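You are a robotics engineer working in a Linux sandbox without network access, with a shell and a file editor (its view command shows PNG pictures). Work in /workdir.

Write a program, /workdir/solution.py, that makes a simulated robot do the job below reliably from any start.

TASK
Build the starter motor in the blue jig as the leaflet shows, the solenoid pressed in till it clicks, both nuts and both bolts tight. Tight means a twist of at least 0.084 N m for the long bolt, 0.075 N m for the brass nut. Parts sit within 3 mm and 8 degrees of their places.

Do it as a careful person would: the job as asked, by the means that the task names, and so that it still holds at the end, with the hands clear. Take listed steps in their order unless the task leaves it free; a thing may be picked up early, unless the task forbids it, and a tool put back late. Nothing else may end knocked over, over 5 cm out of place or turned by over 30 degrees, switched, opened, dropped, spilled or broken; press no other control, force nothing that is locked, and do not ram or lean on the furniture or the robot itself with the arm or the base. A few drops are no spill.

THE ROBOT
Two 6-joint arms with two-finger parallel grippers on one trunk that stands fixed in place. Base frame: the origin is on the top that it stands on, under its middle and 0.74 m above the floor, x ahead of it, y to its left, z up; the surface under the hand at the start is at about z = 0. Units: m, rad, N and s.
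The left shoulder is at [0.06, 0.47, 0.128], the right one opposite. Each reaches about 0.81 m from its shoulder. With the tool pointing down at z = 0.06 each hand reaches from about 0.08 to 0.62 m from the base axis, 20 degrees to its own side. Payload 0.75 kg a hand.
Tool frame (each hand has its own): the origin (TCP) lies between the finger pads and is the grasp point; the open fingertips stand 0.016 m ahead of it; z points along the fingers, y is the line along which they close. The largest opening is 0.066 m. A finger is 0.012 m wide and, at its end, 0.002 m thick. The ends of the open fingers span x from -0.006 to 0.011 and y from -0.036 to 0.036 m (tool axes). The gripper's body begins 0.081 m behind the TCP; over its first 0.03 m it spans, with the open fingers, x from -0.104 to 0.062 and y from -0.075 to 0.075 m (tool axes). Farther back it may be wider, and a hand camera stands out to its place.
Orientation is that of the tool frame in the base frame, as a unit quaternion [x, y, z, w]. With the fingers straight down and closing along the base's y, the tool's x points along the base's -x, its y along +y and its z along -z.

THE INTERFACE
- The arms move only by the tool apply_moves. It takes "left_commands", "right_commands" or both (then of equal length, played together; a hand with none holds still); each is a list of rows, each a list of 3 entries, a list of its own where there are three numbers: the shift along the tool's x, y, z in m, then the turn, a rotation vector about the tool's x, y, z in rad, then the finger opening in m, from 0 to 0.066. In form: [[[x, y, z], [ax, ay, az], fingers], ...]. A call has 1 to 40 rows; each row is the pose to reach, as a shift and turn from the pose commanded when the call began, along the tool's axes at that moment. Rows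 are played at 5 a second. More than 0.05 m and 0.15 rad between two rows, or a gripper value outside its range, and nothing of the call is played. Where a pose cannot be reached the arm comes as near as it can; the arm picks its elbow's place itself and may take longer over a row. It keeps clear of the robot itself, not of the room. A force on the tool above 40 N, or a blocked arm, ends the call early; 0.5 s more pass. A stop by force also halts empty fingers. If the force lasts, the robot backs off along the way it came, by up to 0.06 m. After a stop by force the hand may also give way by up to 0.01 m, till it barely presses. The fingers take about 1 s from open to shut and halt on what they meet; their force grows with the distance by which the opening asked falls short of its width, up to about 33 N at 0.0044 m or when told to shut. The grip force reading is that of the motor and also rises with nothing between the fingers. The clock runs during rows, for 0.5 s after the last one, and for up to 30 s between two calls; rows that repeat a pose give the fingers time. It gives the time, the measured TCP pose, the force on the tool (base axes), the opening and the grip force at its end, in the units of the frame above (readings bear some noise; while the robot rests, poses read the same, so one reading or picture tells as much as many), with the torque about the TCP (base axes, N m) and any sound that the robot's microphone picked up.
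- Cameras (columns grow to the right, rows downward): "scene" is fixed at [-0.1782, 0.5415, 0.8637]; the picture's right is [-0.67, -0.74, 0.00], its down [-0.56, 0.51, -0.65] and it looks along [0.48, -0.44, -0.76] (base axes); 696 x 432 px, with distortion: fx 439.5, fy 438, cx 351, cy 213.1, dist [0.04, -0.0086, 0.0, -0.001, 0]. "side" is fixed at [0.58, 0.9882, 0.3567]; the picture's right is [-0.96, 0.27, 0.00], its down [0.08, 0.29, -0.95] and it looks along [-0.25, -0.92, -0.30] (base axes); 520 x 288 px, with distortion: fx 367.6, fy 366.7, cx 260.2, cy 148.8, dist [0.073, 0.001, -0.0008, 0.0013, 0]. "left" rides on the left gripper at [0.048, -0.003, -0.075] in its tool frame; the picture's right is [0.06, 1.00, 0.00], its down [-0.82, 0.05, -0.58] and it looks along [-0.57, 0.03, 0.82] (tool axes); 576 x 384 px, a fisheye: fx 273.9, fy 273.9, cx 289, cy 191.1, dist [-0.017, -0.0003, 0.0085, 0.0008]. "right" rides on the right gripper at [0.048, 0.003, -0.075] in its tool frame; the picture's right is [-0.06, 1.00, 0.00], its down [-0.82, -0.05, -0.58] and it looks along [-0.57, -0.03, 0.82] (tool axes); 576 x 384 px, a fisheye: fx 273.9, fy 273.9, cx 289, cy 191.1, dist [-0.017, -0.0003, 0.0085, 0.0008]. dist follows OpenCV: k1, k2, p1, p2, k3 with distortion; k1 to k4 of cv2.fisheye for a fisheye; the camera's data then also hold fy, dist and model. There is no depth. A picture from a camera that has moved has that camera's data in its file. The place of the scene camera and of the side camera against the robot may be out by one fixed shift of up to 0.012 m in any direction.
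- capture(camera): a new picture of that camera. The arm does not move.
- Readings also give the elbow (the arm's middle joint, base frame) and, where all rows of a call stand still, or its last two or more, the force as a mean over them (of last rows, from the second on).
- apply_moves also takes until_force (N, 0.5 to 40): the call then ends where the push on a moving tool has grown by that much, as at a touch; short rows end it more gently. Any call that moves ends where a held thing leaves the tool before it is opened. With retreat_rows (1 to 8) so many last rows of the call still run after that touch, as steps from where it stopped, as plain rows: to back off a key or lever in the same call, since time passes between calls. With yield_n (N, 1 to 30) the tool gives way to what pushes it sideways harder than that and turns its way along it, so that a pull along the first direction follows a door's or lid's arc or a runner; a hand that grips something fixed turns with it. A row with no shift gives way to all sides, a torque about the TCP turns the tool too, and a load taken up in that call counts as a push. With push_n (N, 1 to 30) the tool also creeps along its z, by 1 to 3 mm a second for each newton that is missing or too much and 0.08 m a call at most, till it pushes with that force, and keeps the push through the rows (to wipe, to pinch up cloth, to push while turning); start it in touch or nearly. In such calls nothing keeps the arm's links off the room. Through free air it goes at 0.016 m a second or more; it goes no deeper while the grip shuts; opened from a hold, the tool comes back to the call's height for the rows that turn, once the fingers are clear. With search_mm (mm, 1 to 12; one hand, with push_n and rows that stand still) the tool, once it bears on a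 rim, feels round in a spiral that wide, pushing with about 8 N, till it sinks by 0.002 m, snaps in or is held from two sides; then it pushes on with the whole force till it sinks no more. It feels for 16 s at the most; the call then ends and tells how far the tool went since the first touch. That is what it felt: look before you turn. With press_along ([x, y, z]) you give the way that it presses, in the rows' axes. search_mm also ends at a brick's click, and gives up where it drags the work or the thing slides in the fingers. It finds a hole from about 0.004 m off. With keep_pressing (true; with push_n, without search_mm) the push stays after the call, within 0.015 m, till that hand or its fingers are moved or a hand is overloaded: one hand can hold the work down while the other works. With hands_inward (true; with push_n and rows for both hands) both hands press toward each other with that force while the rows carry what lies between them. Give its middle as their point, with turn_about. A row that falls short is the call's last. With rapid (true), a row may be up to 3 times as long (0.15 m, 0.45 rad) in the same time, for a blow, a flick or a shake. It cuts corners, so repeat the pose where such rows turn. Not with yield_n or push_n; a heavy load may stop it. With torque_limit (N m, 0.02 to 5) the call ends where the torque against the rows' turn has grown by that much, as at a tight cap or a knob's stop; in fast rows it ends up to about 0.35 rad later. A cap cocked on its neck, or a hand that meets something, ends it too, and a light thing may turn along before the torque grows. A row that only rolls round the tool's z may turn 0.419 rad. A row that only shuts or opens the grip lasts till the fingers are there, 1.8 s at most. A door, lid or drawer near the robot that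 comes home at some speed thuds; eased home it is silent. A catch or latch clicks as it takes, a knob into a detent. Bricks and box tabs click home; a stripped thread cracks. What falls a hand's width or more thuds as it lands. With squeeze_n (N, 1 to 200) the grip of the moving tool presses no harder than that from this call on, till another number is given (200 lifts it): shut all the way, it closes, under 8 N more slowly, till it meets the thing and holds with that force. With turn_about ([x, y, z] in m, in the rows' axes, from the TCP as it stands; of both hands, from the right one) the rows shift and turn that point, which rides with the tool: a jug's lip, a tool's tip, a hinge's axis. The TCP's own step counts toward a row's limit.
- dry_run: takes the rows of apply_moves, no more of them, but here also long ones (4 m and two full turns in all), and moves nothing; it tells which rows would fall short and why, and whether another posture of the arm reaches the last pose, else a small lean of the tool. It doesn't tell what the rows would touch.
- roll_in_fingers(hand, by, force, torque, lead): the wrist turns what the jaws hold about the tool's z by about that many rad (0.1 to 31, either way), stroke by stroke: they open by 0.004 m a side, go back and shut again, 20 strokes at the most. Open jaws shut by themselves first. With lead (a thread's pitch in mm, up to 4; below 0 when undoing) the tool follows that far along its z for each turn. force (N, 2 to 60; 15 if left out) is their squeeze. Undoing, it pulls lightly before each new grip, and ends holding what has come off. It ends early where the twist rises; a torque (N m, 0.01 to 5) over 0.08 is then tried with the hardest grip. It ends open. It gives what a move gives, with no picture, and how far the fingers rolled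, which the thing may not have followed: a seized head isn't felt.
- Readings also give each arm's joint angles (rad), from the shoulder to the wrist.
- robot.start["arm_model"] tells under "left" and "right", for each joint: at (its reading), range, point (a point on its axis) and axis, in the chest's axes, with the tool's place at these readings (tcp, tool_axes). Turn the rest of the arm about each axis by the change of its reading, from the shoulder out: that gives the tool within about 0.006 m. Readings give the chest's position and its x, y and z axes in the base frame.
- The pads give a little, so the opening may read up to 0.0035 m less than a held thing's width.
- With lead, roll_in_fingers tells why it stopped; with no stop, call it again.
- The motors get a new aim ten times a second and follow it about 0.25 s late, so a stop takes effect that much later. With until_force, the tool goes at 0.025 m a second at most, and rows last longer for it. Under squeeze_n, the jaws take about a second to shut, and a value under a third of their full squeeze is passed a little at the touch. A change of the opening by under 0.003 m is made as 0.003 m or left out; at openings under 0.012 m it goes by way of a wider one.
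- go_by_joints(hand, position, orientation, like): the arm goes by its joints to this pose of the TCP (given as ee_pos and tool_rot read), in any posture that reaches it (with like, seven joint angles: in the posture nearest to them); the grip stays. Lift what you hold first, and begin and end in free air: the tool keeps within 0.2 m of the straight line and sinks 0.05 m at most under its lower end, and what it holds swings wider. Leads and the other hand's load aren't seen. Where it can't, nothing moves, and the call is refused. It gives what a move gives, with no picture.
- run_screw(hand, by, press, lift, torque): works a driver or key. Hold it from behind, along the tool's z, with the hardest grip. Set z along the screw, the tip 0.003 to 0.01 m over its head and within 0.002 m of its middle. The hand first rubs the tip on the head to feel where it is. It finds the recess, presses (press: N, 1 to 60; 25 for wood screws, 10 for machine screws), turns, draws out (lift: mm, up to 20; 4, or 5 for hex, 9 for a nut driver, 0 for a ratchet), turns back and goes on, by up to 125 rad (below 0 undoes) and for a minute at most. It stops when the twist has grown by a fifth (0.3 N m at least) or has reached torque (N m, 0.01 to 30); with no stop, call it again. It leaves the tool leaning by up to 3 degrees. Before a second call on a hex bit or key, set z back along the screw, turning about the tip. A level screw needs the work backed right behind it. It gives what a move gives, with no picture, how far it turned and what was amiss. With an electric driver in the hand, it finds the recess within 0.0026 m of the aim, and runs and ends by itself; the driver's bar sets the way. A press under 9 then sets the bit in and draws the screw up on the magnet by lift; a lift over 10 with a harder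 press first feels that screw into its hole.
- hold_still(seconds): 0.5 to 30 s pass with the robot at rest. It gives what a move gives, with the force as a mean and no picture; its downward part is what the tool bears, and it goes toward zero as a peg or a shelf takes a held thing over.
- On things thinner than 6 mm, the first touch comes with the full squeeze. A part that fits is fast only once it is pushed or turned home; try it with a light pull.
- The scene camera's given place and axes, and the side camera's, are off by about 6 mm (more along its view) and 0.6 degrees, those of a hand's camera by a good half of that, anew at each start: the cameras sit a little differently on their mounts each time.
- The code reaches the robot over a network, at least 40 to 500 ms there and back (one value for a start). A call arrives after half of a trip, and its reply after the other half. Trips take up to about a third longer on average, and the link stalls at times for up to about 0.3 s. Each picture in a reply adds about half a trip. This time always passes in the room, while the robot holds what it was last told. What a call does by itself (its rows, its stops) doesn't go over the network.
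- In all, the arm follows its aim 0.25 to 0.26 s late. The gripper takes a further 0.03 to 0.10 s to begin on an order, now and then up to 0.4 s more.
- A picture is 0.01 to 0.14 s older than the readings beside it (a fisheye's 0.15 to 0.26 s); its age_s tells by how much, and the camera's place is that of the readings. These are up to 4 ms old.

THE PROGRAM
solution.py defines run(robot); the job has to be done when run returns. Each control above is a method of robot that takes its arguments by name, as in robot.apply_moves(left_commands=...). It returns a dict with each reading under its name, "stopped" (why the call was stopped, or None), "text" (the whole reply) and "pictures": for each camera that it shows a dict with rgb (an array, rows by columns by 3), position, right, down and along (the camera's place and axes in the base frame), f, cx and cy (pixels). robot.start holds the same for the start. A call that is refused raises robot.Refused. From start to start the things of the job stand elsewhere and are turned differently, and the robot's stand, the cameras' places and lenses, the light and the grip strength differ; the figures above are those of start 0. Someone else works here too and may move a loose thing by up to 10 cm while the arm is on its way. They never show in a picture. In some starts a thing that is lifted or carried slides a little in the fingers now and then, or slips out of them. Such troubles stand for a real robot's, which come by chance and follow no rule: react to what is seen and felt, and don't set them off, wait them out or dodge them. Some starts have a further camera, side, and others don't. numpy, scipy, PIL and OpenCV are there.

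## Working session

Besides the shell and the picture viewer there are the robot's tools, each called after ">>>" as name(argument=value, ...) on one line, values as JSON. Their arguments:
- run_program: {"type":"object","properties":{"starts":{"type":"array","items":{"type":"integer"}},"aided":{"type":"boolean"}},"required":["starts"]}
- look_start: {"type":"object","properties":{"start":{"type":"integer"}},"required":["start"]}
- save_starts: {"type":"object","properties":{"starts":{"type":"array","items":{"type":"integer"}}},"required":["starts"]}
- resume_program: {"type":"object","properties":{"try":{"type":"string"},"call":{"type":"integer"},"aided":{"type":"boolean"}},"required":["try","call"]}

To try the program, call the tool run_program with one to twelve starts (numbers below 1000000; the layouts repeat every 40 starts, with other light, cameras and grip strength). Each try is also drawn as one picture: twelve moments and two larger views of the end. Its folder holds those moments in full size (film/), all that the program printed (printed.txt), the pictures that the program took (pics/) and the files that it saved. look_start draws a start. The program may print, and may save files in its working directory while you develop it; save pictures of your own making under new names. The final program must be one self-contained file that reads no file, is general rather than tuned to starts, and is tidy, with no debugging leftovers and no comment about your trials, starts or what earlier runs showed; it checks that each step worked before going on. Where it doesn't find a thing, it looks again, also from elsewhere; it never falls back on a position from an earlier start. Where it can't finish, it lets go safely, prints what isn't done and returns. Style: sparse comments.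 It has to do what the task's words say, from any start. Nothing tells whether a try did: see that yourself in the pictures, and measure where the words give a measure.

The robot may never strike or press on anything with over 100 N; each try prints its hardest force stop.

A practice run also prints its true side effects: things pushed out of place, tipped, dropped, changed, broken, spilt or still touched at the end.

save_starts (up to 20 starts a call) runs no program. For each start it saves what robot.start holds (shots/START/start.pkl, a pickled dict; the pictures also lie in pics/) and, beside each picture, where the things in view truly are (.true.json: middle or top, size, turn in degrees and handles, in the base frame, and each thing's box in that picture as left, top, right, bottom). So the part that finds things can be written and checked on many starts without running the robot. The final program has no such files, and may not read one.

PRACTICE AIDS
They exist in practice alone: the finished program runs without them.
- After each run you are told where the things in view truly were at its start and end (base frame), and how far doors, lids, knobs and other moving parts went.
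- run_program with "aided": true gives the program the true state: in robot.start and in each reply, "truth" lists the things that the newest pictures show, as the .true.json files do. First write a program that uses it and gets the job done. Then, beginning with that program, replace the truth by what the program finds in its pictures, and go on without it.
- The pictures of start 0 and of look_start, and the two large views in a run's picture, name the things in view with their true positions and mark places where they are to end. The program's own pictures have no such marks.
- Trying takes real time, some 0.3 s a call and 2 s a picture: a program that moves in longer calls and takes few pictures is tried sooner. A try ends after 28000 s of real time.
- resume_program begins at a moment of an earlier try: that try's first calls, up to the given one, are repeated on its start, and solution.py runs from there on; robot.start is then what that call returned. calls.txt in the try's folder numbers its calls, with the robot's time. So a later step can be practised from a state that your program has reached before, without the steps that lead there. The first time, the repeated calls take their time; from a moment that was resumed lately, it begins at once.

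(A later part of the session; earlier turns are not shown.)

```bash
cd /workdir; cat src/i_skills.py src/j_screws.py src/l_job.py
```

```text
# ---------------------------------------------------------------- handling parts

class Fitter:
    def __init__(self, room):
        self.room = room

    def study(self, views, subjects=None, socket=None):
        """Fits the hands, the motor's play on the jig, the subjects' guesses and the part that is to be entered."""
        room, subjects, jig = self.room, subjects or {}, self.room.named('jig')[0]
        built = [t for t in room.things if t.seated and t not in subjects]
        motor = Guess(np.eye(4), (0.0005, 0.0005, 0.0001), (0.001, 0.001, 0.005), jig.middle)
        own = {t: Guess(t.T, (0.0004, 0.0004, 0.0002), (0.004, 0.004, 0.05)) for t in built if t is socket and t.name != 'nose'}
        chains = {t: [motor, own.get(t, t.T)] for t in built if not t.covered} | subjects
        sights = sights_of(room, views, [jig, *chains], chains)
        for view in views:
            hunt([s for s in sights if s.view is view and s.thing not in subjects], view.tool)
        guesses = [*own.values(), *(chain[-1] for chain in subjects.values())]
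        for guess in guesses:
            hunt(sights, guess)
        fit(sights, [motor, *guesses, *(view.tool for view in views)], (2.5, 2, 1.5, 1, 0.7))
        for t in built:
            t.T = motor.T @ (own[t].T if t in own else t.T)
        log('  study', *[f'{v.arm.name[0]}{tw(v.tool.prior @ inv(v.tool.prior) @ twist(v.tool.moved()))[:3]} {agreement([s for s in sights if s.thing not in subjects], None, v):.2f}' for v in views], 'motor', (apply(motor.T, jig.middle) - jig.middle)[:2] / MM, *[tw(twist(g.moved()))[[0, 1, 5]] for g in own.values()])
        for view in views:
            if view.q is view.arm.q:
                view.arm.correct(view.tool.T)
        return sights

    def watch(self, arm, target, postures, eye=None):
        """Brings the other hand's camera to where it sees the target from another side than this eye."""
        room, watcher = self.room, self.room.other(arm)
        q, frames = viewpoints(watcher, target, [0.17, 0.21, 0.26], [15, 30, 45, 60], 0.15)
        balls = np.concatenate([room.balls(arm, posture) for posture in postures])
        line = unit(target - (arm.frames(postures[-1])[-1] @ arm.mount)[:3, 3] if eye is None else target - eye)
        score = (1.5 if eye is None else 3) * np.linalg.norm(np.cross(frames[:, :3, 2], line), axis=1)
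        score += np.minimum(slack(q) / 0.2, 1) - 8 * np.linalg.norm(frames[:, :3, 3] - target, axis=1)
        score += 0.6 * (eye is None) * (np.abs(q - watcher.q).max(1) < 0.25) - np.abs(frames[:, 2, 2] + 0.5)
        score -= 0.1 * np.abs(q - watcher.q).max(1)
        for thing in room.things:
            if thing.seated and not thing.covered:
                eyes, spot = apply(inv(thing.T), frames[:, :3, 3]), apply(inv(thing.T), target)
                score -= 1.5 * thing.shape.hides(spot + 0.008 * unit(eyes - spot), eyes)
        for k in np.array_split(np.argsort(-score), len(q) // 25 + 1):
            k = k[room.clearance(watcher, q[k], OPEN, 0.03, balls=balls) > 0.025] if len(k) else k
            if len(k):
                if watcher.opening < OPEN:
                    watcher.set_fingers(OPEN)
                return room.travel(watcher, q[k[0]])
        room.make_way(arm, postures)

    def locate(self, arm, thing, doubt):
        """Fits a loose thing in the hand's camera; tells how far it is from where it was thought to be."""
        view, twirl = View(arm), 0.3 if thing.name in THREADS else 0.04 + 15 * doubt
        guess = Guess(thing.T, (doubt, doubt, 0.001), (0.02, 0.02, twirl), thing.shape.middle)
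        sights = sights_of(self.room, [view], [thing], {thing: [guess]})
        hunt(sights, guess)
        fit(sights, [guess, view.tool], (3, 2, 1.5, 1, 0.7))
        log('locate', thing.name, (apply(guess.T, thing.shape.middle) - thing.middle) / MM, tw(guess.T @ inv(thing.T))[3:], 'tool', tw(inv(arm.tool) @ view.tool.T), agreement(sights))
        if agreement(sights) < 0.33:
            thing.lost = True
            raise Trouble(f"the {thing.name} isn't where it was")
        thing.T = guess.T
        arm.correct(view.tool.T)
        return guess.moved()

    def take(self, arm, thing, grasp, width, height, spare):
        room, grasp = self.room, inv(thing.T) @ shift(z=height) @ thing.T @ grasp
        arm.forget()
        before = arm.solve(thing.T @ grasp @ shift(z=-BACK))
        room.make_way(arm, [before, arm.solve(thing.T @ grasp)])
        arm.set_fingers(width + spare)
        room.travel(arm, before)
        moved = self.locate(arm, thing, 0.005)
        if norm(moved[3:]) > 0.2:
            raise Trouble(f'the {thing.name} is turned otherwise than it seemed')
        arm.go(thing.T @ grasp @ shift(z=-0.028), 0.08, 0.0015)
        self.locate(arm, thing, 0.0015)
        for height in (0, 0.0015, 0.003):
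            arm.go(shift(z=height) @ thing.T @ grasp, 0.04, 0.001)
            log('at grasp', tw(inv(thing.T @ grasp) @ arm.tool), arm.force)
            for opening in (width + 0.003, width - 0.001):
                if 0.012 < opening < arm.opening - 0.003:
                    arm.set_fingers(opening)
            arm.set_fingers(0)
            log('gap', arm.gap / MM, width / MM, arm.squeeze, tw(inv(thing.T @ grasp) @ arm.tool))
            if arm.gap < width + 0.004:
                break
            arm.set_fingers(width + spare)
        if abs(arm.gap - width) > 0.004 or arm.gap < 0.0008:
            arm.set_fingers(width + spare)
            arm.go(arm.tool @ shift(z=-BACK), 0.08)
            raise Trouble(f'the fingers missed the {thing.name}')
        if thing.name in THREADS:
            grasp = rz(-wrap(heading(grasp[:3, 1]) - np.pi / 2, SIXTH)) @ grasp
        above = shift(z=room.lift(thing)) @ arm.tool
        arm.hold(thing, inv(grasp), width, PARTS[thing.name].weight)
        arm.go(above, 0.06)
        self.look_held(arm)

    def look_held(self, arm):
        """Fits the held part in the hand's own camera."""
        view, thing = View(arm), arm.held
        grip = Guess(arm.grip, (0.0015, 0.0006, 0.0015), (0.01, 0.015 + 0.012 * arm.load, 0.03), apply(inv(arm.grip), (PAD, 0, 0.01)))
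        sights = sights_of(self.room, [view], [thing], {thing: [view.tool, grip]})
        hunt(sights, grip)
        fit(sights, [grip], (2.5, 2, 1.5, 1, 0.7))
        log('held', thing.name, tw(inv(arm.grip) @ grip.T), agreement(sights))
        arm.grip = grip.T

    def look_over(self, arm, seat, around=False):
        """Fits the held part against the work, from two sides or, if asked or if those don't do, from three."""
        watcher, thing = self.room.other(arm), arm.held
        views = [View(arm), View(watcher)]
        while True:
            if around:
                self.watch(arm, arm.foot, [arm.q], (watcher.tool @ watcher.mount)[:3, 3])
                views.append(View(watcher))
            grip = Guess(arm.grip, 0.001, 0.03, apply(inv(arm.grip), (PAD, 0, 0.01)))
            sights = self.study(views, {thing: [views[0].tool, grip]}, seat.socket)
            log('held', thing.name, tw(inv(arm.grip) @ grip.T), *[agreement(sights, thing, v) for v in views])
            arm.grip = grip.T
            if around or np.linalg.eigvalsh(views[0].tool.spread[:3, :3])[-1] < 0.0015 ** 2:
                return
            around = True

    def lower(self, arm, target, press):
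        """Lowers the held part toward the target in light steps; tells how far above it that ended."""
        while True:
            left = (arm.part - target)[2, 3]
            height = max(0, left - left / np.ceil(max(left, 0.001) / 0.012))
            last = height < 1e-4
            arm.go(shift(z=height - 0.005 * (press and last)) @ target @ inv(arm.grip), 0.04, free=False)
            above = (arm.part - target)[2, 3]
            log('  lower', height / MM, (arm.part - shift(z=height) @ target)[:3, 3] / MM, arm.force, arm.gap / MM)
            if last or above > height + 0.004:
                return above

    def line_up(self, arm, seat, height, around=False):
        for _ in range(3):
            self.look_over(arm, seat, around)
            miss, around = untwist(inv(seat.at(height)) @ arm.part), False
            log('  gate', miss[:3] / MM, miss[3:] / DEG)
            arm.go(seat.at(height) @ inv(arm.grip), 0.03, 0.001)
            if norm(miss[:2]) < 0.002 and norm(miss[3:5]) < 0.03:
                break

    def feed(self, arm, seat, height):
        """Lowers the part to this height; where it catches, lifts it a little and tries the likeliest other spot."""
        rng, aside = self.room.rng, np.eye(4)
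        spots = rng.normal(0, 0.0008, (300, 2))
        chance, caught = np.ones(len(spots)), np.inf
        for attempt in range(12):
            target = seat.at(height)
            above = self.lower(arm, pose(aside[:3, 3]) @ target @ pose(axes=aside[:3, :3]), height == 0)
            if above < (0.004 if height else seat.slop):
                return
            if above < caught - 0.003:
                chance[:], caught = 1, above
            offset = (arm.part - target)[:2, 3]
            log('  caught', above / MM, offset / MM)
            if attempt % 3 == 0:
                arm.go(shift(z=0.006) @ arm.tool, 0.03, 0.0012, free=False)
                self.line_up(arm, seat, height + above + 0.005, around=attempt > 0)
                aside = np.eye(4)
                continue
            chance *= 1 - 0.85 * np.exp(-np.linalg.norm(spots - offset, axis=1) ** 2 / 0.0007 ** 2)
            near = np.exp(-np.linalg.norm(spots[:, None] - spots, axis=-1) ** 2 / 0.0006 ** 2)
            aside = twist(np.r_[spots[(near @ chance).argmax()], 0, rng.normal(0, 0.005, 3)])
            arm.go(shift(*aside[:2, 3], above + 0.004) @ target @ inv(arm.grip), 0.03, 0.0012, free=False)
        arm.go(seat.at(seat.gates[0] + HOVER / 2) @ inv(arm.grip), 0.05)
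        raise Trouble(f"the {arm.held.name} doesn't go in")

    def insert(self, arm, seat, height, spare):
        postures = [arm.solve(seat.at(z) @ inv(arm.grip)) for z in (height, seat.gates[0])]
        self.watch(arm, seat.at(seat.gates[0] - 0.004)[:3, 3], [arm.q, *postures])
        self.room.travel(arm, arm.solve(seat.at(seat.gates[0] + HOVER) @ inv(arm.grip)))
        self.line_up(arm, seat, seat.gates[0] + HOVER / 2)
        for gate, below in zip(seat.gates, [*seat.gates[1:], height]):
            arm.go(seat.at(gate) @ inv(arm.grip), 0.04, 0.002)
            self.line_up(arm, seat, gate)
            self.feed(arm, seat, below)
        log('down', tw(inv(seat.at(0)) @ arm.part))
        self.let_go(arm, spare)

    def set_down(self, arm, plan):
        room, thing = self.room, arm.held
        for _ in range(3):
            goal, (height, spare) = plan.goal_on_bench(arm)
            above = arm.solve(shift(z=LIFT) @ goal @ inv(arm.grip))
            room.make_way(arm, [above, arm.solve(goal @ inv(arm.grip))])
            room.travel(arm, above)
            self.look_held(arm)
            if np.isfinite(reachable(arm, goal @ inv(arm.grip), 0.01)):
                break
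        arm.go(shift(z=0.012) @ goal @ inv(arm.grip), 0.05, 0.002)
        self.lower(arm, shift(z=height) @ goal, height == 0)
        self.let_go(arm, spare)
        thing.T = shift(*(thing.T - goal)[:2, 3]) @ goal
        self.locate(arm, thing, 0.003)

    def let_go(self, arm, spare):
        arm.load = 0.0
        arm.go(arm.tool, 0.03, free=False)
        arm.release()
        arm.set_fingers(arm.width + spare)
        arm.go(arm.tool @ shift(z=-BACK), 0.08)

    def inspect(self, thing, seat):
        """Fits the part where it was put; tells whether it sits in its seat."""
        views = [View(arm) for arm in self.room.arms]
        guess = Guess(seat.at(0), (0.0015, 0.0015, 0.004), 0.04, thing.shape.middle)
        sights = self.study(views, {thing: [guess]})
        miss, seen = untwist(inv(seat.at(0)) @ guess.T), agreement(sights, thing)
        log('inspect', thing.name, tw(twist(miss)), *[agreement(sights, thing, v) for v in views])
        askew = norm(miss[3:5]) > 0.09 or PARTS[thing.name].keyed and abs(miss[5]) > 0.1
        thing.seated = seen > 0.3 and norm(miss[:2]) < 0.003 and abs(miss[2]) < 0.003 and not askew
        thing.T = seat.at(0) @ twist(miss * [0.5, 0.5, 0.5, 0, 0, 1]) if thing.seated else guess.T
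        thing.lost = seen <= 0.3
        return thing.seated

    def poise(self, arm, spot, turns, costs):
        """Brings the shut fingertips to just above the spot, in the best of these orientations."""
        ends = apply(turns, [(PAD - PAD_HALF, 0, TIP), (PAD + PAD_HALF, 0, TIP)])
        share = 0.5 + 0.5 * np.tanh((ends[:, 0, 2:] - ends[:, 1, 2:]) / 0.001)
        tools = turns.copy()
        tools[:, :3, 3] = spot - ends[:, 0] - share * (ends[:, 1] - ends[:, 0])
        arm.forget()
        score = rate(self.room, arm, tools, np.zeros(len(tools)), 0.02, [(0.004, 0, 0)])[0] - costs
        if not np.isfinite(score.max()):
            raise Trouble(f"the {arm.name} hand can't get to where it has to press")
        tool = tools[score.argmax()]
        self.room.make_way(arm, arm.solve(np.array([tool, tool @ shift(z=-BACK)])))
        arm.set_fingers(0.03)
        self.room.travel(arm, arm.solve(tool @ shift(z=-BACK)))
        self.study([View(arm)])
        arm.set_fingers(0)
        arm.go(shift(z=0.003) @ tool, 0.05, 0.0012)
        log('poise', score.max(), tw(inv(tool) @ arm.tool))

    def click_in(self, solenoid, nose):
        """One hand holds the nose down by its flange, so that it can't tip while the other presses."""
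        left, right = self.room.arms
        slants = [(a, t, r) for a in range(-30, 31, 15) for t in (35, 45, 55) for r in (90, 270)]
        turns = np.array([pose(axes=nose.T[:3, :3]) @ rz(a * DEG) @ ry(-t * DEG) @ rz(r * DEG) @ DOWN for a, t, r in slants])
        self.poise(left, apply(nose.T, (-0.0425, 0, 0.0192)), turns, 0)
        left.press(12, 10)
        slants = [(a, t, r) for t in (0, 10, 20, 30) for a in range(0, 360 if t else 1, 30) for r in range(0, 360, 90)]
        turns = np.array([pose(axes=nose.T[:3, :3]) @ turn(t * DEG * np.r_[polar(1, a), 0]) @ rz(r * DEG) @ DOWN for a, t, r in slants])
        self.poise(right, apply(solenoid.T, (-0.003, 0, 0.0758)), turns, np.array(slants)[:, 1] / 50)
        clicked = any(right.press(force) for force in (10, 18, 24, 30))
        for arm in (right, left):
            arm.back_off(shift(z=0.015) @ arm.tool @ shift(z=-0.04))
        return clicked


# ---------------------------------------------------------------- nuts and bolts

class Thread:
    """A screw's pitch, flats and the height for the fingertips (mm), and the twist (N m) to give it."""

    def __init__(self, pitch, flats, hold, deep, twist):
        self.pitch, self.flats, self.hold, self.deep, self.twist = pitch * MM, flats * MM, hold * MM, deep * MM, twist


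THREADS = {'nut': Thread(1.25, 13, 4, 2.8, 0.12), 'bolt': Thread(0.8, 10, 128.5, 127.5, 0.12)}
SIXTH, ENGAGED = np.pi / 3, 0.007


class Screwing:
    """Runs a screw down to its home and tightens it, with strokes of the wrist."""

    def __init__(self, fitter, seat):
        self.fitter, self.room, self.screw, self.seat = fitter, fitter.room, seat.thing, seat
        self.thread = THREADS[seat.name]
        self.height, self.spare = seat.thing.T[2, 3] - self.home[2, 3], self.thread.flats + 0.0065
        self.hold = self.thread.hold
        self.arm, self.slant = self.choose_hand()

    @property
    def home(self):
        return self.seat.at(-ENGAGED)

    def posture(self, arm, slant, back=0.0):
        """Joint angles that put the wrist's axis through the screw's flats."""
        flats = shift(*self.home[:3, 3]) @ shift(z=self.height + self.hold + 0.002)
        return arm.solve(flats @ slant @ shift(z=0.002 - TIP - back - arm.tip[2, 3]) @ arm.tip)

    def choose_hand(self):
        tilts, ways = (a.ravel() for a in np.meshgrid(np.arange(0, 33, 1.5) * DEG, AZIMUTHS * DEG))
        slants, scores = spin(2, ways) @ spin(1, tilts) @ spin(2, -ways) @ DOWN, []
        for arm in self.room.arms:
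            arm.forget()
            q = np.array([self.posture(arm, slants, back) for back in (0, 0.012)]) * [1, 1, 1, 1, 1, 0]
            reach = slack(q).min(0)
            scores.append(np.where(reach > 0.02, 0.5 * np.minimum(reach, 0.15) - tilts, -np.inf))
        side, k = np.unravel_index(np.argmax(scores), (2, len(slants)))
        if not np.isfinite(scores[side][k]):
            raise Trouble(f'neither hand can turn the {self.screw.name}')
        log('driver', side, tilts[k] / DEG, scores[side][k])
        return self.room.arms[side], slants[k]

    def window(self):
        """The longest span of the wrist that starts on two flats and keeps the fingers free and level."""
        arm = self.arm
        q = self.posture(arm, self.slant)
        flat = wrap(q[5] + heading(arm.frames(q)[-1][:3, 1]) - heading(self.screw.T[:3, 1]), SIXTH)
        steps = np.arange(-42, 42)
        steps = steps[np.abs(flat + steps * SIXTH / 12) < 2.9]
        q = np.c_[np.tile(q[:5], (len(steps), 1)), flat + steps * SIXTH / 12]
        free = np.min([self.room.clearance(arm, q, gap, 0.003, [self.screw]) for gap in (self.thread.flats, self.spare)], 0)
        rocking = 0.3 if self.height > 0.0015 else 0.2
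        merit = np.minimum(free / 0.001, (rocking - np.abs(arm.frames(q)[-1][:, 2, 1])) / 0.03)
        spans = [(min(merit[i:j + 1].min(), 1) * 100 + j - i + min(merit[i:j + 1].min(), 2) - abs(q[i, 5] - arm.q[5]) / 10, i, j)
                 for i in np.flatnonzero(steps % 12 == 0) for j in range(i + 5, min(i + 60, len(q) - 1) + 1)]
        _, i, j = max(spans)
        return q[i, 5], q[j, 5]

    def look(self, doubt):
        """Measures how high the screw stands and where the hand is."""
        screw, views = self.screw, [View(self.arm), View(self.room.other(self.arm))]
        start = shift(z=self.height) @ pose(self.home[:3, 3], screw.T[:3, :3])
        guess = Guess(start, (0.0003, 0.0003, doubt), (0.003, 0.003, 0.1))
        sights = self.fitter.study(views, {screw: [guess]}, self.seat.socket)
        log('  look', self.height / MM, tw(inv(self.home) @ guess.T), *[agreement(sights, screw, v) for v in views], dev_screw(screw))
        screw.T, self.height = guess.T, guess.T[2, 3] - self.home[2, 3]

    def centre(self):
        arm = self.arm
        for _ in range(3):
            q = np.r_[self.posture(arm, self.slant)[:5], arm.q[5]]
            miss = (arm.frames(q)[-1] - arm.tool)[:3, 3]
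            log('  centre', miss / MM)
            if norm(miss) < 0.001:
                break
            arm.follow([q], 0.03)

    def tighten(self, last):
        """Turns on with the hardest grip; tells whether the twist stopped that twice running."""
        arm, stops = self.arm, 0
        arm.set_fingers(0, squeeze_n=200)
        while stops < 2 and arm.q[5] < last - 0.1:
            free = arm.roll(min(last, arm.q[5] + 0.35), 0.04, torque_limit=self.thread.twist)
            stops = 0 if free else stops + 1
            log('  tighten', free, arm.q[5] / DEG, arm.gap / MM, arm.torque[2])
        return stops == 2

    def stroke(self):
        """Grips the flats and turns; tells by how much, and whether the screw came tight."""
        arm, screw, thread = self.arm, self.screw, self.thread
        self.hold = thread.deep if self.height < 0.0015 else thread.hold
        first, last = self.window()
        arm.roll(first)
        self.centre()
        arm.relax(0, squeeze_n=10)
        start, tight = arm.q[5], False
        if abs(arm.gap - thread.flats) < 0.002:
            step = 0.15 if self.height < 0.001 + (last - first) * thread.pitch / 6 else 0.4
            tight = not arm.roll(last, step, torque_limit=0.05) and self.tighten(last)
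        turned, held = arm.q[5] - start, abs(arm.gap - thread.flats) < 0.002
        log('stroke', first / DEG, last / DEG, turned / DEG, tight, arm.gap / MM, arm.force, (arm.tool[2, 3] - TIP - self.home[2, 3] - self.height - self.hold) / MM)
        if held:
            self.height -= turned * thread.pitch / (2 * np.pi)
            screw.T = pose(screw.T[:3, 3], rz(heading(arm.tool[:3, 1]) - np.pi / 2)[:3, :3])
        arm.relax(self.spare, squeeze_n=200)
        return turned * held, tight and held

    def run(self, short=None):
        """Tells whether the screw is home and tight, or as far short of that as asked."""
        arm, room, screw = self.arm, self.room, self.screw
        q = np.r_[self.posture(arm, self.slant)[:5], 0]
        self.fitter.watch(arm, apply(screw.T, self.hold * EZ), [arm.q, q])
        arm.set_fingers(self.spare + 0.006)
        room.travel(arm, np.r_[self.posture(arm, self.slant, 0.012)[:5], self.window()[0]])
        self.look(0.002)
        self.centre()
        arm.set_fingers(self.spare)
        rolled, idle, tight = 0, 0, False
        while idle < 5 and not tight and not (short and self.height < short):
            if not rolled:
                before = self.height
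            turned, tight = self.stroke()
            rolled += max(turned, 0.01)
            if tight or turned < 0.3 or rolled > 5:
                self.look(0.0007)
                idle = 0 if before - self.height > self.thread.pitch * 0.4 else idle + 1
                rolled = 0
        arm.go(arm.tool @ shift(z=-0.025), 0.06)
        screw.T = pose(self.seat.at(self.height - ENGAGED)[:3, 3], screw.T[:3, :3])
        return (tight or short) and self.height < 0.0025


# ---------------------------------------------------------------- the job

def seats():
    """The leaflet's steps."""
    return [
        Seat('nose', 'jig', (0, 0, 42.9), [19]),
        Seat('pinion', 'nose', (0, 0, -22.8), [97], drop=24),
        Seat('ring', 'nose', (0, 0, 55.6), [17], hides=['pinion']),
        Seat('carrier', 'nose', (0, 0, -1.1), [88, 66], drop=24),
        *[Seat('planet', 'carrier', (*pin, 64.7), [21], drop=9) for pin in PLANET_PINS],
        Seat('bearing', 'nose', (0, 0, 77.6), [9], slop=1.5, hides=['carrier', 'planet']),
        Seat('armature', 'nose', (0, 0, 63.6), [31]),
        Seat('barrel', 'nose', (0, 0, 67.6), [122, 26], hides=['ring', 'bearing']),
        Seat('plunger', 'nose', (*SIDE_BORE, 41.2), [31], drop=12),
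        Seat('solenoid', 'nose', (*SIDE_BORE, 62), [31, 11], hides=['plunger']),
        Seat('brushes', 'nose', (0, 0, 157.6), [36, 20]),
        Seat('nut', 'solenoid', (*STUDS[0], 89.8), [14], drop=9),
        Seat('nut', 'solenoid', (*STUDS[1], 87), [16.8], drop=9),
        Seat('cover', 'nose', (0, 0, 157.4), [33, 15], hides=['armature']),
        *[Seat('bolt', 'nose', (*ear, 63.4), [124, 100, 8], through='cover') for ear in EARS]]


class Job:
    def __init__(self, room):
        self.room, self.fitter, self.todo = room, Fitter(room), []
        *parts, one, other = seats()
        for seat in parts:
            after = {'solenoid': ['click'], 'nut': ['tighten']}.get(seat.name, [])
            self.todo += [(action, seat) for action in ['place', *after]]
        self.todo += [('place', one), ('place', other), ('snug', other), ('tighten', one), ('tighten', other)]

    def loose(self, name):
        """The part to take next."""
        things = [t for t in self.room.named(name) if not t.seated]
        if all(t.lost for t in things):
            self.search(things[0])
        return next(t for t in things if not t.lost)

    def place(self, seat):
        """Brings a part to its seat, by way of the bench where it has to be taken anew."""
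        room, fitter = self.room, self.fitter
        seat.find_in(room)
        for _ in range(12):
            try:
                for arm in room.arms:
                    if arm.held:
                        fitter.set_down(arm, Plan(room, arm.held, seat))
                thing = self.loose(seat.name)
                plan = Plan(room, thing, seat)
                arm, k, way, direct = plan.pick()
                fitter.take(arm, thing, plan.part.tools[k], plan.part.widths[k], *way)
                arm.forget()
                if direct and (way := plan.way_in(arm)):
                    fitter.insert(arm, seat, *way)
                    if fitter.inspect(thing, seat):
                        seat.thing = thing
                        for other in room.things:
                            other.covered |= other.name in seat.hides
                        return
                else:
                    fitter.set_down(arm, plan)
            except Trouble as trouble:
                log('TROUBLE', trouble)
                dev_trouble(self)
        raise Trouble(f"the {seat.name} couldn't be put in its place")

    def click(self, seat):
        if not any(self.fitter.click_in(seat.thing, seat.on) for _ in range(2)):
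            raise Trouble("the solenoid didn't click")
        seat.thing.T = shift(z=seat.at(-0.0012)[2, 3] - seat.thing.T[2, 3]) @ seat.thing.T

    def snug(self, seat):
        """Leaves a bolt just short of home, so that the cover stays level while the other one is tightened."""
        self.tighten(seat, 0.0018)

    def tighten(self, seat, short=None):
        if not any(Screwing(self.fitter, seat).run(short) for _ in range(2)):
            raise Trouble(f"a {seat.name} didn't run home")
```

```bash
cd /workdir; cat dev/hook.py dev/x4.py dev/off.py dev/ov.py dev/build.py; sed -n '/def setup/,/^def /p' runs/044_start10/solution.py
```

```text
# ---- dev hooks
import pickle, time, os, sys, io, traceback
np.set_printoptions(precision=1, suppress=True, linewidth=170)
import collections
NAMES=collections.defaultdict(str,{'nose casting':'nose','pinion clutch':'pinion','ring gear':'ring','planet carrier':'carrier','planet gear':'planet','bearing plate':'bearing','armature':'armature','magnet barrel':'barrel','solenoid plunger':'plunger','brush plate':'brushes','brush cover':'cover','new solenoid':'solenoid','long bolt':'bolt','brass nut':'nut','square block':'pad','bolt block':'stand'})
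class Dev: calls=0; t0=time.time(); simt=0; truth=[]; n=0; wait=0; log=None; pics=True; met=set()
def log(*a):
    if Dev.log is None: Dev.log=open('log.txt','a')
    print(f'[{Dev.calls} {Dev.simt:.0f}s]',*[f'{x:.2f}' if isinstance(x,float) else x for x in a],file=Dev.log,flush=True)
def tw(T): x=untwist(T); return np.r_[x[:3]/MM,x[3:]/DEG]
class Proxy:
    def __init__(s,r): s._r=r; s.start=r.start; s.Refused=r.Refused; Dev.truth=r.start.get('truth',[])
    def __getattr__(s,n):
        f=getattr(s._r,n)
        def g(**k):
            t=time.time(); r=f(**k); Dev.wait+=time.time()-t; Dev.calls+=1; Dev.simt=r.get('time',Dev.simt)
            if r.get('truth'):
                Dev.truth=r['truth']
                for t in Dev.truth:
                    if t['name'] not in Dev.met: Dev.met.add(t['name']); open('met.txt','a').write(str(t)+'\n')
            odd=[l for l in r['text'].split('\n') if not l.startswith(('left_','right_','time','chest','left ','right ')) and l.strip()]
            if r['stopped'] or (odd and n!='capture'): log('  reply',n,r['stopped'],' | '.join(odd)[:400])
            return r
        return g
class Pk(pickle.Pickler):
    def persistent_id(s,o):
        if isinstance(o,Proxy): return 'robot'
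        if isinstance(o,Shape): return next(n[5:] for n in list(globals()) if n.startswith('make_') and n[5:] in Dev.shapes and shape_of(n[5:]) is o)
        if isinstance(o,type) and o.__name__ in globals() and globals()[o.__name__] is o and o.__module__==Arm.__module__: return 'class:'+o.__name__
Dev.shapes={n[5:] for n in list(globals()) if n.startswith('make_') and n!='make_way'}
def checkpoint(obj,tag):
    with open(f'state_{Dev.calls}.pkl','wb') as f: Pk(f).dump((obj,Dev.calls))
    log('CHECKPOINT',tag,Dev.calls,f'real {time.time()-Dev.t0:.0f} wait {Dev.wait:.0f} cpu {time.process_time():.0f}')
def restore(path,robot):
    u=pickle.Unpickler(open(path,'rb')); 
    class U(pickle.Unpickler):
        def persistent_load(s,k): return robot if k=='robot' else globals()[k[6:]] if k.startswith('class:') else shape_of(k)
    obj,Dev.calls=U(open(path,'rb')).load(); return obj
def overlay(sights,tag):
    pics={}
    for s in sights: pics.setdefault(id(s.picture),[]).append(s)
    Dev.n+=1; out=[]
    for ss in pics.values():
        pic=ss[0].picture; im=cv2.resize((255*(pic.rgb/255.)**0.75).astype(np.uint8),None,fx=2,fy=2,interpolation=cv2.INTER_CUBIC)
        for s in ss:
            if len(s.k)<1: continue
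            uv=((pic.pixels(apply(s.relative(),s.shape.points[s.k]))+0.25)*2).round().astype(int); uv=uv[((uv>=0)&(uv<pic.size*2-1)).all(1)]
            c=(255,0,0) if any(isinstance(l,Guess) for l in s.place) else (0,255,0)
            im[uv[:,1],uv[:,0]]=c; im[uv[:,1],uv[:,0]+1]=c; im[uv[:,1]+1,uv[:,0]]=c
        out.append(im[:768,:1152])
    if out: os.makedirs('ov',exist_ok=True); cv2.imwrite(f'ov/{Dev.calls:04d}_{Dev.n}{tag}.jpg',np.hstack(out)[:,:,::-1],[1,88])
_fit=fit
def fit(sights,guesses,*a,**k):
    _fit(sights,guesses,*a,**k)
    if Dev.pics: overlay(sights,'')
_learn=Arm.learn
def learn(self,q,tool,spread):
    a=tw(inv(self.frames(q)[-1])@tool); _learn(self,q,tool,spread); log('learn',self.name,a,'->',tw(inv(self.frames(q)[-1])@tool))
Arm.learn=learn
def truepose(t):
    sh=shape_of(NAMES[t['name']]); R=rz(t['yaw']*DEG)
    if t['name']=='brush plate': R=R@turn(-t['tilt']*DEG*np.cross(EZ,unit((*EYE,0))))
    return pose(t['centre'])@R@pose(-sh.middle)

_route=Room.route
def route(self,arm,goal,level,*a):
    t=time.process_time(); p=_route(self,arm,goal,level,*a)
    if arm.held: T=arm.frames(p)[-1]@arm.grip; log('route',level,len(p),'tilt',float(np.arccos(np.clip(T[:,2,2],-1,1)).max()/DEG),arm.q,goal,time.process_time()-t)
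    return p
Room.route=route

WEIGH=True
def weigh(arm,T):
    if not WEIGH or PARTS[arm.held.name].weight<1: return
    fs=[]
    for z in (0.03,0.0,0.03,0.0): arm.go(shift(z=z)@T,0.06); fs.append(arm.force[2])
    log('weigh',arm.held.name,np.array(fs),np.mean(fs))

def dev_screw(s): return [(t['centre'][2],t['yaw']) for t in Dev.truth if NAMES[t['name']]==s.name and norm(t['centre']-s.middle)<0.016]

RESUME=None; PRE=''; STOP=0; MAXTROUBLE=2
class Halt(Exception): pass
def dev_trouble(job):
    Dev.troubles=getattr(Dev,'troubles',0)+1
    if Dev.troubles>MAXTROUBLE: raise Halt()
def run(robot):
    robot=Proxy(robot)
    try:
        job=restore(RESUME,robot)
        if isinstance(job,Fitter):
            f=job; job=Job(f.room); job.todo=job.todo[-5:]
            for t in f.room.things: t.lost=False
            for a in f.room.arms: a.sighted=None
        room=job.room; exec(PRE)
        while len(job.todo)>STOP:
            action,seat=job.todo[0]; checkpoint(job,action+' '+seat.name); getattr(job,action)(seat); name=job.todo.pop(0)[1].name
            log('TRUTH',[(t['centre'],t['yaw'],t['tilt']) for t in Dev.truth if NAMES[t['name']] in (name,seat.socket.name)])
        checkpoint(job,'end')
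    except Exception: traceback.print_exc(file=sys.stdout)
import sys,os,glob
sys.path.insert(0,'/workdir/dev')
exec(open('/workdir/dev/lib.py').read())
os.chdir('/workdir/tmp')
exec(open('/workdir/dev/hook.py').read())
log=lambda *a: print(*[f'{x:.2f}' if isinstance(x,float) else x for x in a])
def load(run,call): return restore(glob.glob(f'/workdir/runs/{run}*/state_{call}.pkl')[0],None)
import sys,glob,cv2,numpy as np
# usage: ov.py run cols scale crop(x0,y0,x1,y1 or -) prefixes...
run,cols,sc,crop=sys.argv[1],int(sys.argv[2]),float(sys.argv[3]),sys.argv[4]
d=sorted(glob.glob(f'/workdir/runs/{run}*'))[0]; fs=sorted(glob.glob(d+'/ov/*.jpg'),key=lambda f:int(f.split('_')[-1].split('.')[0])); ims=[]
for p in sys.argv[5:]:
    c=[f for f in fs if int(f.split('/')[-1][:4])==int(p)]
    if not c: print('none',p); continue
    im=cv2.imread(c[-1])
    for k in range(0,im.shape[1],1152):
        x=im[:,k:k+1152]
        if crop!='-': a=list(map(int,crop.split(','))); x=x[a[1]:a[3],a[0]:a[2]]
        x=cv2.resize(x,None,fx=sc,fy=sc,interpolation=cv2.INTER_AREA if sc<1 else cv2.INTER_CUBIC); cv2.putText(x,p,(3,14),0,0.5,(0,255,255),1); ims.append(x)
h=max(i.shape[0] for i in ims); w=max(i.shape[1] for i in ims); out=np.zeros((-(-len(ims)//cols)*h,cols*w,3),np.uint8)
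for k,i in enumerate(ims): out[k//cols*h:k//cols*h+i.shape[0],k%cols*w:k%cols*w+i.shape[1]]=i
cv2.imwrite('/workdir/tmp/o.png',out)
import glob,sys
files=sorted(glob.glob('/workdir/src/*.py'))+['/workdir/dev/'+a for a in sys.argv[1:]]
open('/workdir/solution.py','w').write(''.join(open(f).read() for f in files))
def setup(robot):
    room=Room(robot); seen=robot.start['truth']
    for a in room.arms: a.find_aim()
    for a in room.arms: calibrate_mount(a,room)
    for a in room.arms: room.park(a)
    jig=find_jig(room); seen=seen+Dev.truth; room.things+=[jig,Thing('leaflet',shift(jig.T[0,3]+0.2,jig.T[1,3]))]; log('jig',tw(jig.T))
    for a in room.arms: calibrate_arm(room,a,jig); room.park(a)
    s=int(os.getcwd().split('start')[-1])%40
    import json,glob
    th={(t['name'],tuple(t['centre'])):t for f in glob.glob(f'/workdir/shots/{s}/pics/*.true.json') for t in json.load(open(f))['things']}
    for t in th.values(): room.things.append(Thing(NAMES[t['name']],truepose(t)))
    b=room.named('bolt'); room.things.append(Thing('stand',shift(*(b[0].T+b[1].T)[:2,3]/2)@rz(heading(b[0].T[:3,3]-b[1].T[:3,3]))))
    for n,(x,y,a) in zip(('rack','pad'),FIX[s]): room.things.append(Thing(n,shift(x,y)@rz(a)))
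    room.floor=0; f=Fitter(room); f.done=0
    return f
def seat_for(f,name):
```

```bash
cd /workdir; sed -n 1,140p runs/046_start10/log.txt | cut -c1-200; python3 dev/ov.py 046 4 0.42 - 1153 1175 1198 1220
```

```text
[1082 0s] CHECKPOINT place bolt 1082 real 1 wait 0 cpu 1
[1082 0s] plan right [np.int64(12), np.int64(1)] True -0.80 -0.80 [ 0. 20.]
[1085 1438s] locate bolt [-0.1  2.2  0.1] [ -0.7  -0.8 -29.2] tool [ 1.2  0.2  0.3 -0.2 -0.1  0.1] 0.64
[1085 1438s] TROUBLE the bolt is turned otherwise than it seemed
[1085 1438s] plan right [np.int64(16), np.int64(1)] True -0.81 -0.80 [ 0. 20.]
[1088 1442s] locate bolt [-0.1 -1.4  0.2] [-0.  -0.6 -1.6] tool [ 0.8 -0.1  1.8 -0.2 -0.   0.1] 0.50
[1090 1443s] locate bolt [ 0.  -0.2  0.1] [-0.7 -0.3  0.7] tool [-0.1 -0.   0.3 -0.  -0.1  0. ] 0.50
[1093 1447s] at grasp [-0.5 -0.1 -0.3 -0.1  0.1 -0.1] [ 0.   0.4 -4.1]
[1095 1449s] gap 9.90 10.40 33.50 [-1.7 -0.3 -1.4 -0.  -0.1 -0.1]
[1097 1451s] held bolt [-1.6 -3.3 -2.7 -1.1  0.4 -0.7] 0.57
[1097 1451s] insert -0.02 [0. 6.]
[1098 1452s] route True 27 tilt 0.00 [ 0.3  0.3  1.3  0.6  1.3 -1.5] [ 1.   0.3  0.7  0.   1.4 -0.1] 0.15
[1102 1456s]   study r[-9.  -1.4  1.9] 0.00 l[-0.7 -0.9  1.2] 0.63 motor [ 0.1 -0.3] [ 0.4 -0.4  0. ]
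[1102 1456s] held bolt [ 2.7  3.1  0.7  0.9 -0.9 -0.5] 0.66 0.66
[1105 1468s]   study r[-6.1 -2.8  1.6] 0.00 l[-0.5 -1.3  1.2] 0.63 l[ 1.6 -0.3 -0.4] 0.61 motor [ 0.2 -0.2] [-0.3  0.4 -0.3]
[1105 1468s] held bolt [ 0.4  0.6  0.4  0.  -0.  -0.7] 0.66 0.64 0.41
[1105 1468s]   gate [-3.8 -2.6 12.1] [ 0.3 -0.4 -0.8]
[1111 1472s]   study r[0.6 0.6 1.7] 0.00 l[0.8 0.4 0.2] 0.61 motor [ 0.2 -0. ] [-0.3  0.4 -0. ]
[1111 1472s] held bolt [ 1.1  2.7  0.4  1.  -0.4 -1.3] 0.63 0.38
[1114 1483s]   study r[ 7.5 -1.4  0.1] 0.00 l[ 1.2  0.  -0.4] 0.60 l[-2.5  0.6 -1. ] 0.59 motor [0.1 0.2] [-0.  -0.2  0.1]
[1114 1483s] held bolt [-1.7 -3.3  0.2 -1.7  0.8 -0.5] 0.64 0.56 0.54
[1114 1483s]   gate [-0.8  7.4 -5.5] [-0.3  0.7 -2.3]
[1120 1487s]   study r[-3.6 -0.5 -0.9] 0.00 l[1.2 0.  0.1] 0.60 motor [-0.2 -0.1] [ 0.2 -0.5  0.6]
[1120 1487s] held bolt [ 0.   0.9 -0.   0.4 -0.  -0.3] 0.64 0.63
[1123 1498s]   study r[-2.7 -0.3  0.2] 0.00 l[1.4 0.2 0.3] 0.61 l[ 0.3  0.1 -1.2] 0.61 motor [-0.2 -0.1] [-0.1  0.2 -0.9]
[1123 1498s] held bolt [ 1.2  2.4  0.1  1.1 -0.5 -0.5] 0.66 0.62 0.61
[1123 1498s]   gate [ 1.1 -0.4  0.3] [ 1.  -1.1 -0.8]
[1127 1501s]   study r[ 1.5  1.3 -1.3] 0.00 l[ 1.7 -0.5  1.1] 0.60 motor [ 0.1 -0. ] [-0.1  0.3 -0.2]
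[1127 1501s] held bolt [-1.3 -1.1  0.4 -0.6  0.6 -0. ] 0.67 0.56
[1130 1512s]   study r[ 1.9 -0.1 -0.7] 0.00 l[ 1.8 -0.5  1. ] 0.60 l[-2.9  0.9 -0.1] 0.61 motor [-0.   0.1] [-0.  -0.1 -0. ]
[1130 1512s] held bolt [-0.  -0.1  0.1 -0.1  0.1 -0.3] 0.67 0.57 0.62
[1130 1512s]   gate [ 0.1  0.3 -0.5] [-1.1  0.7 -0.7]
[1134 1516s]   lower 16.29 [1.3 0.6 0.6] [6.4 9.3 7.6] 9.90
[1135 1518s]   lower 8.43 [ 0.4  0.4 -0.1] [2.7 5.3 1.8] 9.90
[1136 1519s]   lower 0.00 [ 0.6  0.3 -0.2] [6.4 9.7 5.7] 9.90
[1139 1520s]   study r[-2.6  0.2  1.6] 0.00 l[ 2.3 -0.1 -0. ] 0.61 motor [-0.1 -0.1] [ 0.4 -0.2  0.2]
[1139 1520s] held bolt [ 0.5  1.5 -0.3  0.9 -0.3  0.6] 0.68 0.56
[1139 1520s]   gate [-1.5 -1.4 -1.2] [ 0.9 -0.   0.7]
[1142 1522s]   study r[0.1 0.2 1.6] 0.00 l[ 0.1 -0.1 -0.5] 0.61 motor [-0.1 -0.1] [ 0.3 -0.3 -1.6]
[1142 1522s] held bolt [ 0.5  0.7 -0.4  0.6 -0.4 -0.3] 0.68 0.59
[1142 1522s]   gate [-1.  -2.2 -1.4] [ 0.6 -0.2 -0. ]
[1147 1525s]   study r[-1.2  0.   0. ] 0.00 l[-0.1 -0.1 -0. ] 0.61 motor [-0.  0.] [ 0.1 -0.1 -0.4]
[1147 1525s] held bolt [ 0.1  0.1 -0.1  0.  -0.   0.1] 0.68 0.56
[1147 1525s]   gate [-0.5 -1.6  0.7] [-0.1 -0.1  0. ]
[1150 1529s]   lower 80.48 [ 1.8 -1.3 -0.4] [6.3 8.  4.9] 9.90
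[1151 1530s]   lower 68.67 [ 1.1 -0.5  0.5] [6.  7.1 5.3] 9.90
[1152 1531s]   lower 57.62 [ 0.8 -1.1  1.9] [5.1 6.7 4.3] 9.90
[1153 1533s]   lower 47.62 [ 1.5 -0.6  5.9] [5.4 6.3 5.9] 9.90
[1153 1533s]   caught 53.52 [ 1.5 -0.6]
[1159 1537s]   study r[ 4.7  0.5 -6.5] 0.74 l[-0.7 -0.  -0.2] 0.60 motor [0.2 0.3] [-0.1  0.2 -1.2]
[1159 1537s] held bolt [-4.7 -9.   0.2 -3.8  2.1  0.1] 0.65 0.60
[1159 1537s]   gate [-0.7  3.   2.2] [-2.9  2.2  0.6]
[1164 1540s]   study r[-0.2  0.2 -0.4] 0.81 l[0.8 0.1 0.3] 0.61 motor [-0.  -0.1] [-0.3 -0.2  3.2]
[1164 1540s] held bolt [ 0.4  1.1 -0.   0.4 -0.2  0.7] 0.63 0.57
[1164 1540s]   gate [0.3 1.5 1. ] [ 0.6 -0.1  0.7]
[1167 1544s]   lower 46.37 [-0.1  1.4 -0.1] [5.7 8.5 4.3] 9.90
[1168 1545s]   lower 34.71 [-1.   1.1  1.1] [4.9 6.9 3. ] 9.90
[1169 1547s]   lower 23.88 [ 0.1 -0.5  0.6] [4.7 8.2 2.7] 9.90
[1170 1548s]   lower 16.33 [ 0.1 -1.3  0.8] [4.3 6.7 2.2] 9.90
[1171 1550s]   lower 8.54 [ 0.1 -0.3 -1.8] [-1.9 -2.2  0.1] 9.90
[1172 1551s]   lower 0.00 [-0.8  0.9  0. ] [5.5 6.5 1.9] 9.90
[1175 1552s]   study r[-0.5  0.8 -0.5] 0.61 l[-0.1  0.   0.1] 0.61 motor [-0.  -0.1] [ 0.1 -0.1  1.6]
[1175 1552s] held bolt [-0.3 -2.1 -0.5 -0.7  0.   1.4] 0.63 0.54
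[1175 1552s]   gate [-1.3  0.8  0.9] [0.8 0.3 0.9]
[1178 1555s]   lower 0.00 [2.2 7.  5.3] [ 4.   4.1 13. ] 9.90
[1178 1555s]   caught 5.30 [2.2 7. ]
[1182 1557s]   study r[0.3 0.3 0. ] 0.65 l[0.2 0.1 0.2] 0.61 motor [-0.2 -0. ] [-0.1 -0.1  2.9]
[1182 1557s] held bolt [ 2.6  4.9  0.4  2.  -1.1 -0.3] 0.63 0.65
[1182 1557s]   gate [ 1.6 -2.3  1.3] [ 0.6 -0.9 -0.2]
[1186 1560s]   study r[-0.3 -0.2  0.7] 0.64 l[-0.4  0.1  0.1] 0.59 motor [-0.  -0.1] [ 0.6  0.3 -1.8]
[1186 1560s] held bolt [ 0.6  1.2 -0.   0.5 -0.2  0.1] 0.61 0.59
[1186 1560s]   gate [-0.3  0.8  0.1] [ 0.5 -0.  -0. ]
[1188 1563s]   lower 0.00 [2.5 6.  5.1] [ 3.   4.  11.9] 9.90
[1188 1563s]   caught 5.11 [2.5 6. ]
[1191 1566s]   lower 0.00 [3.8 6.7 4.8] [ 3.9  5.1 12.2] 9.90
[1191 1566s]   caught 4.82 [3.9 6.6]
[1193 1569s]   lower 0.00 [2.1 1.9 5.1] [5.6 6.7 5.8] 9.90
[1193 1569s]   caught 5.12 [2.2 1.8]
[1198 1576s]   study r[-0.2  0.1  0.7] 0.63 l[-1.  -0.3 -0.3] 0.61 l[ 0.7 -0.8 -1.9] 0.61 motor [0.  0.4] [ 0.1 -0.6 -3.7]
[1198 1576s] held bolt [ 8.   3.4  0.4  1.6 -3.6 -0.2] 0.51 0.56 0.48
[1198 1576s]   gate [6.  2.7 0.5] [ 0.9 -2.4 -0.1]
[1203 1580s]   study r[ 0.4  0.3 -0.3] 0.62 l[ 1.8 -0.   0.4] 0.60 motor [-0.   0.2] [0.4 0.4 0.1]
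[1203 1580s] held bolt [-5.   3.6  0.   1.7  2.1 -0.9] 0.64 0.64
[1203 1580s]   gate [-4.4  5.  -0.6] [ 1.8  2.  -0.7]
[1208 1583s]   study r[ 0.6 -1.1 -0.6] 0.60 l[ 0.4 -0.3  0.2] 0.61 motor [-0. -0.] [0.7 0.  0.4]
[1208 1583s] held bolt [ 0.3  0.3  0.2 -0.  -0.1  0.4] 0.62 0.65
[1208 1583s]   gate [-0.5  1.5  0.6] [-0.3  0.2  0.4]
[1212 1587s]   lower 0.00 [4.  7.1 4.9] [ 1.7  3.6 11.9] 9.90
[1212 1587s]   caught 4.93 [4.  7.1]
[1215 1591s]   lower 0.00 [ 2.5  2.3 -3.7] [0.5 0.5 2.7] 10.00
[1215 1591s] down [-2.6 -2.3 -3.7  0.   0.1 -0.1]
[1220 1594s]   study l[ 0.8 -0.3  0.8] 0.58 r[ 1.   1.  -1.5] 0.46 motor [-0.1 -0.3]
[1220 1594s] inspect bolt [ 1.1 -5.1 -5.7 -0.5 -1.2 -2.3] 0.67 0.62
[1220 1594s] plan right [np.int64(16), np.int64(1)] True -1.08 -0.80 [ 0. 20.]
[1223 1598s] locate bolt [-0.1  1.9 -0.1] [ 0.3 -0.2 -1.4] tool [ 0.2 -0.4 -0.8  0.   0.2 -0. ] 0.67
[1226 1600s] locate bolt [ 0.6  0.9 -0. ] [ 0.6  0.2 -0.4] tool [ 0.8  0.  -0.7  0.   0.1 -0. ] 0.75
[1227 1602s] at grasp [-0.7  0.2  0.4 -0.1  0.1  0. ] [-3.7 -6.5 -3.1]
[1229 1604s] gap 10.00 10.40 32.90 [-1.3 -0.   0.6  0.   0.   0.3]
[1231 1608s] held bolt [-0.3  9.3  1.7  1.8  1.1  1.1] 0.65
[1231 1608s] insert -0.00 [0. 6.]
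[1232 1614s] route True 4 tilt 0.00 [ 1.   0.3  0.8  0.   1.3 -0. ] [ 1.   0.3  0.8 -0.1  1.3  0.1] 0.01
[1235 1615s]   study r[-2.8 -0.9  0.2] 0.00 l[1.  1.1 0. ] 0.66 motor [-0.4 -0.3] [-0.5  0.6  2.8]
[1235 1615s] held bolt [ 2.2  3.5  0.7  0.9 -0.5 -0.3] 0.66 0.57
[1238 1626s]   study r[ 0.6 -4.3  1. ] 0.00 l[ 0.5  0.5 -0.1] 0.67 l[ 1.1  0.8 -0.4] 0.61 motor [ 0.2 -0.1] [-0.6  0.4  0.3]
[1238 1626s] held bolt [ 0.6  1.   0.3  0.1 -0.1  0.1] 0.66 0.57 0.47
[1238 1626s]   gate [-1.7  8.4  9.9] [ 0.9 -0.3  0. ]
[1243 1629s]   study r[-1.9  0.9  1.5] 0.00 l[0.9 0.5 0.3] 0.61 motor [ 0.3 -0.1] [-0.   0.3 -0.1]
[1243 1629s] held bolt [ 1.3  1.1  0.2  0.3 -0.4 -0.2] 0.65 0.64
[1243 1629s]   gate [ 2.3 -1.9  0.1] [ 0.2 -0.6 -0.5]
[1248 1632s]   study r[-0.9 -0.3  0.4] 0.00 l[0.6 0.1 0.3] 0.61 motor [-0.  -0.1] [-0.   0.3  0.1]
[1248 1632s] held bolt [ 0.6  0.6  0.2  0.1 -0.2  0.4] 0.68 0.62
[1248 1632s]   gate [ 0.2 -0.4  0.3] [-0.1  0.   0.4]
[1254 1637s]   study r[ 1.  -1.1  2.1] 0.00 l[ 0.3  0.2 -0. ] 0.60 motor [ 0. -0.] [-0.   0.1 -0. ]
[1254 1637s] held bolt [ 0.2  0.2 -0.   0.1 -0.1  0.2] 0.67 0.61
[1254 1637s]   gate [-1.8  0.8 -2.3] [0.1 0.1 0.1]
[1258 1642s]   lower 16.10 [0.2 0.4 1. ] [4.1 8.2 6.6] 10.00
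[1259 1643s]   lower 8.56 [ 0.2 -0.3  0.8] [4.2 7.6 5. ] 10.00
[1260 1644s]   lower 0.00 [0.4 0.2 0.4] [4.5 9.7 4.2] 10.00
[1263 1645s]   study r[-0.1 -0.3 -1.9] 0.00 l[ 0.1 -0.2  0.8] 0.61 motor [0.2 0. ] [-0.3 -0.4  1.9]
[1263 1645s] held bolt [-1.2 -2.2  0.  -0.9  0.4 -0.7] 0.69 0.60
[1266 1657s]   study r[-0.2  1.7 -2. ] 0.00 l[-0.1 -0.3  0.2] 0.61 l[-3.8  0.9 -0.8] 0.59 motor [-0.   0.1] [-0.3 -0.5  0.2]
[1266 1657s] held bolt [ 0.2  0.2 -0.   0.1 -0.1 -0.4] 0.69 0.59 0.59
[1266 1657s]   gate [ 0.8 -0.6  2.1] [-1.2 -0.3 -1.1]
[1268 1660s]   lower 80.85 [0.  0.7 1.3] [6.1 8.8 4.9] 10.00
[1269 1661s]   lower 70.41 [0.1 0.1 0.2] [6.6 8.1 4.4] 10.00
[1270 1663s]   lower 58.81 [ 0.  -0.1  0.8] [5.1 8.4 4. ] 10.00
[1271 1664s]   lower 47.66 [ 0.  -0.2  0.2] [4.8 7.2 2.8] 10.00
[1272 1665s]   lower 35.91 [0.3 0.1 0.7] [4.6 8.6 3.7] 10.00
[1273 1667s]   lower 27.44 [ 0.1 -1.   1.1] [5.5 7.7 2.2] 10.00
[1274 1668s]   lower 19.05 [ 0.8 -0.4 -1.6] [-1.2 -2.3 -0.3] 10.00
[1275 1670s]   lower 8.70 [-0.2 -0.4  0.6] [4.6 6.5 2.2] 10.00
[1276 1671s]   lower 0.00 [ 0.7 -1.1 -0.4] [ 1.3 -0.3  2.1] 10.00
[1279 1672s]   study r[ 0.6  1.5 -2. ] 0.66 l[-0.5  0.1 -0.4] 0.57 motor [0.2 0.1] [-0.1 -0.6 -2.4]
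[1279 1672s] held bolt [-1.8 -4.8 -1.1 -1.1  0.2  0.2] 0.52 0.60
[1279 1672s]   gate [ 0.   0.8 -0.7] [0.5 0.4 1.2]
[1283 1676s]   lower 0.00 [2.3 2.4 1.1] [-1.7 -1.  11.2] 10.00
[1283 1676s] down [-2.  -2.7  1.1 -0.8  0.5  0.2]
[1288 1680s]   study l[-0.  -0.1 -0.7] 0.57 r[ 0.2 -0.4  0.3] 0.67 motor [-0.2  0.3]
[1288 1680s] inspect bolt [ 3.8  3.4  0.9  1.9 -2.   1.8] 0.46 0.64
[1288 1680s] plan right [np.int64(16), np.int64(1)] True -0.80 -0.80 [ 0. 20.]
none 1153
```

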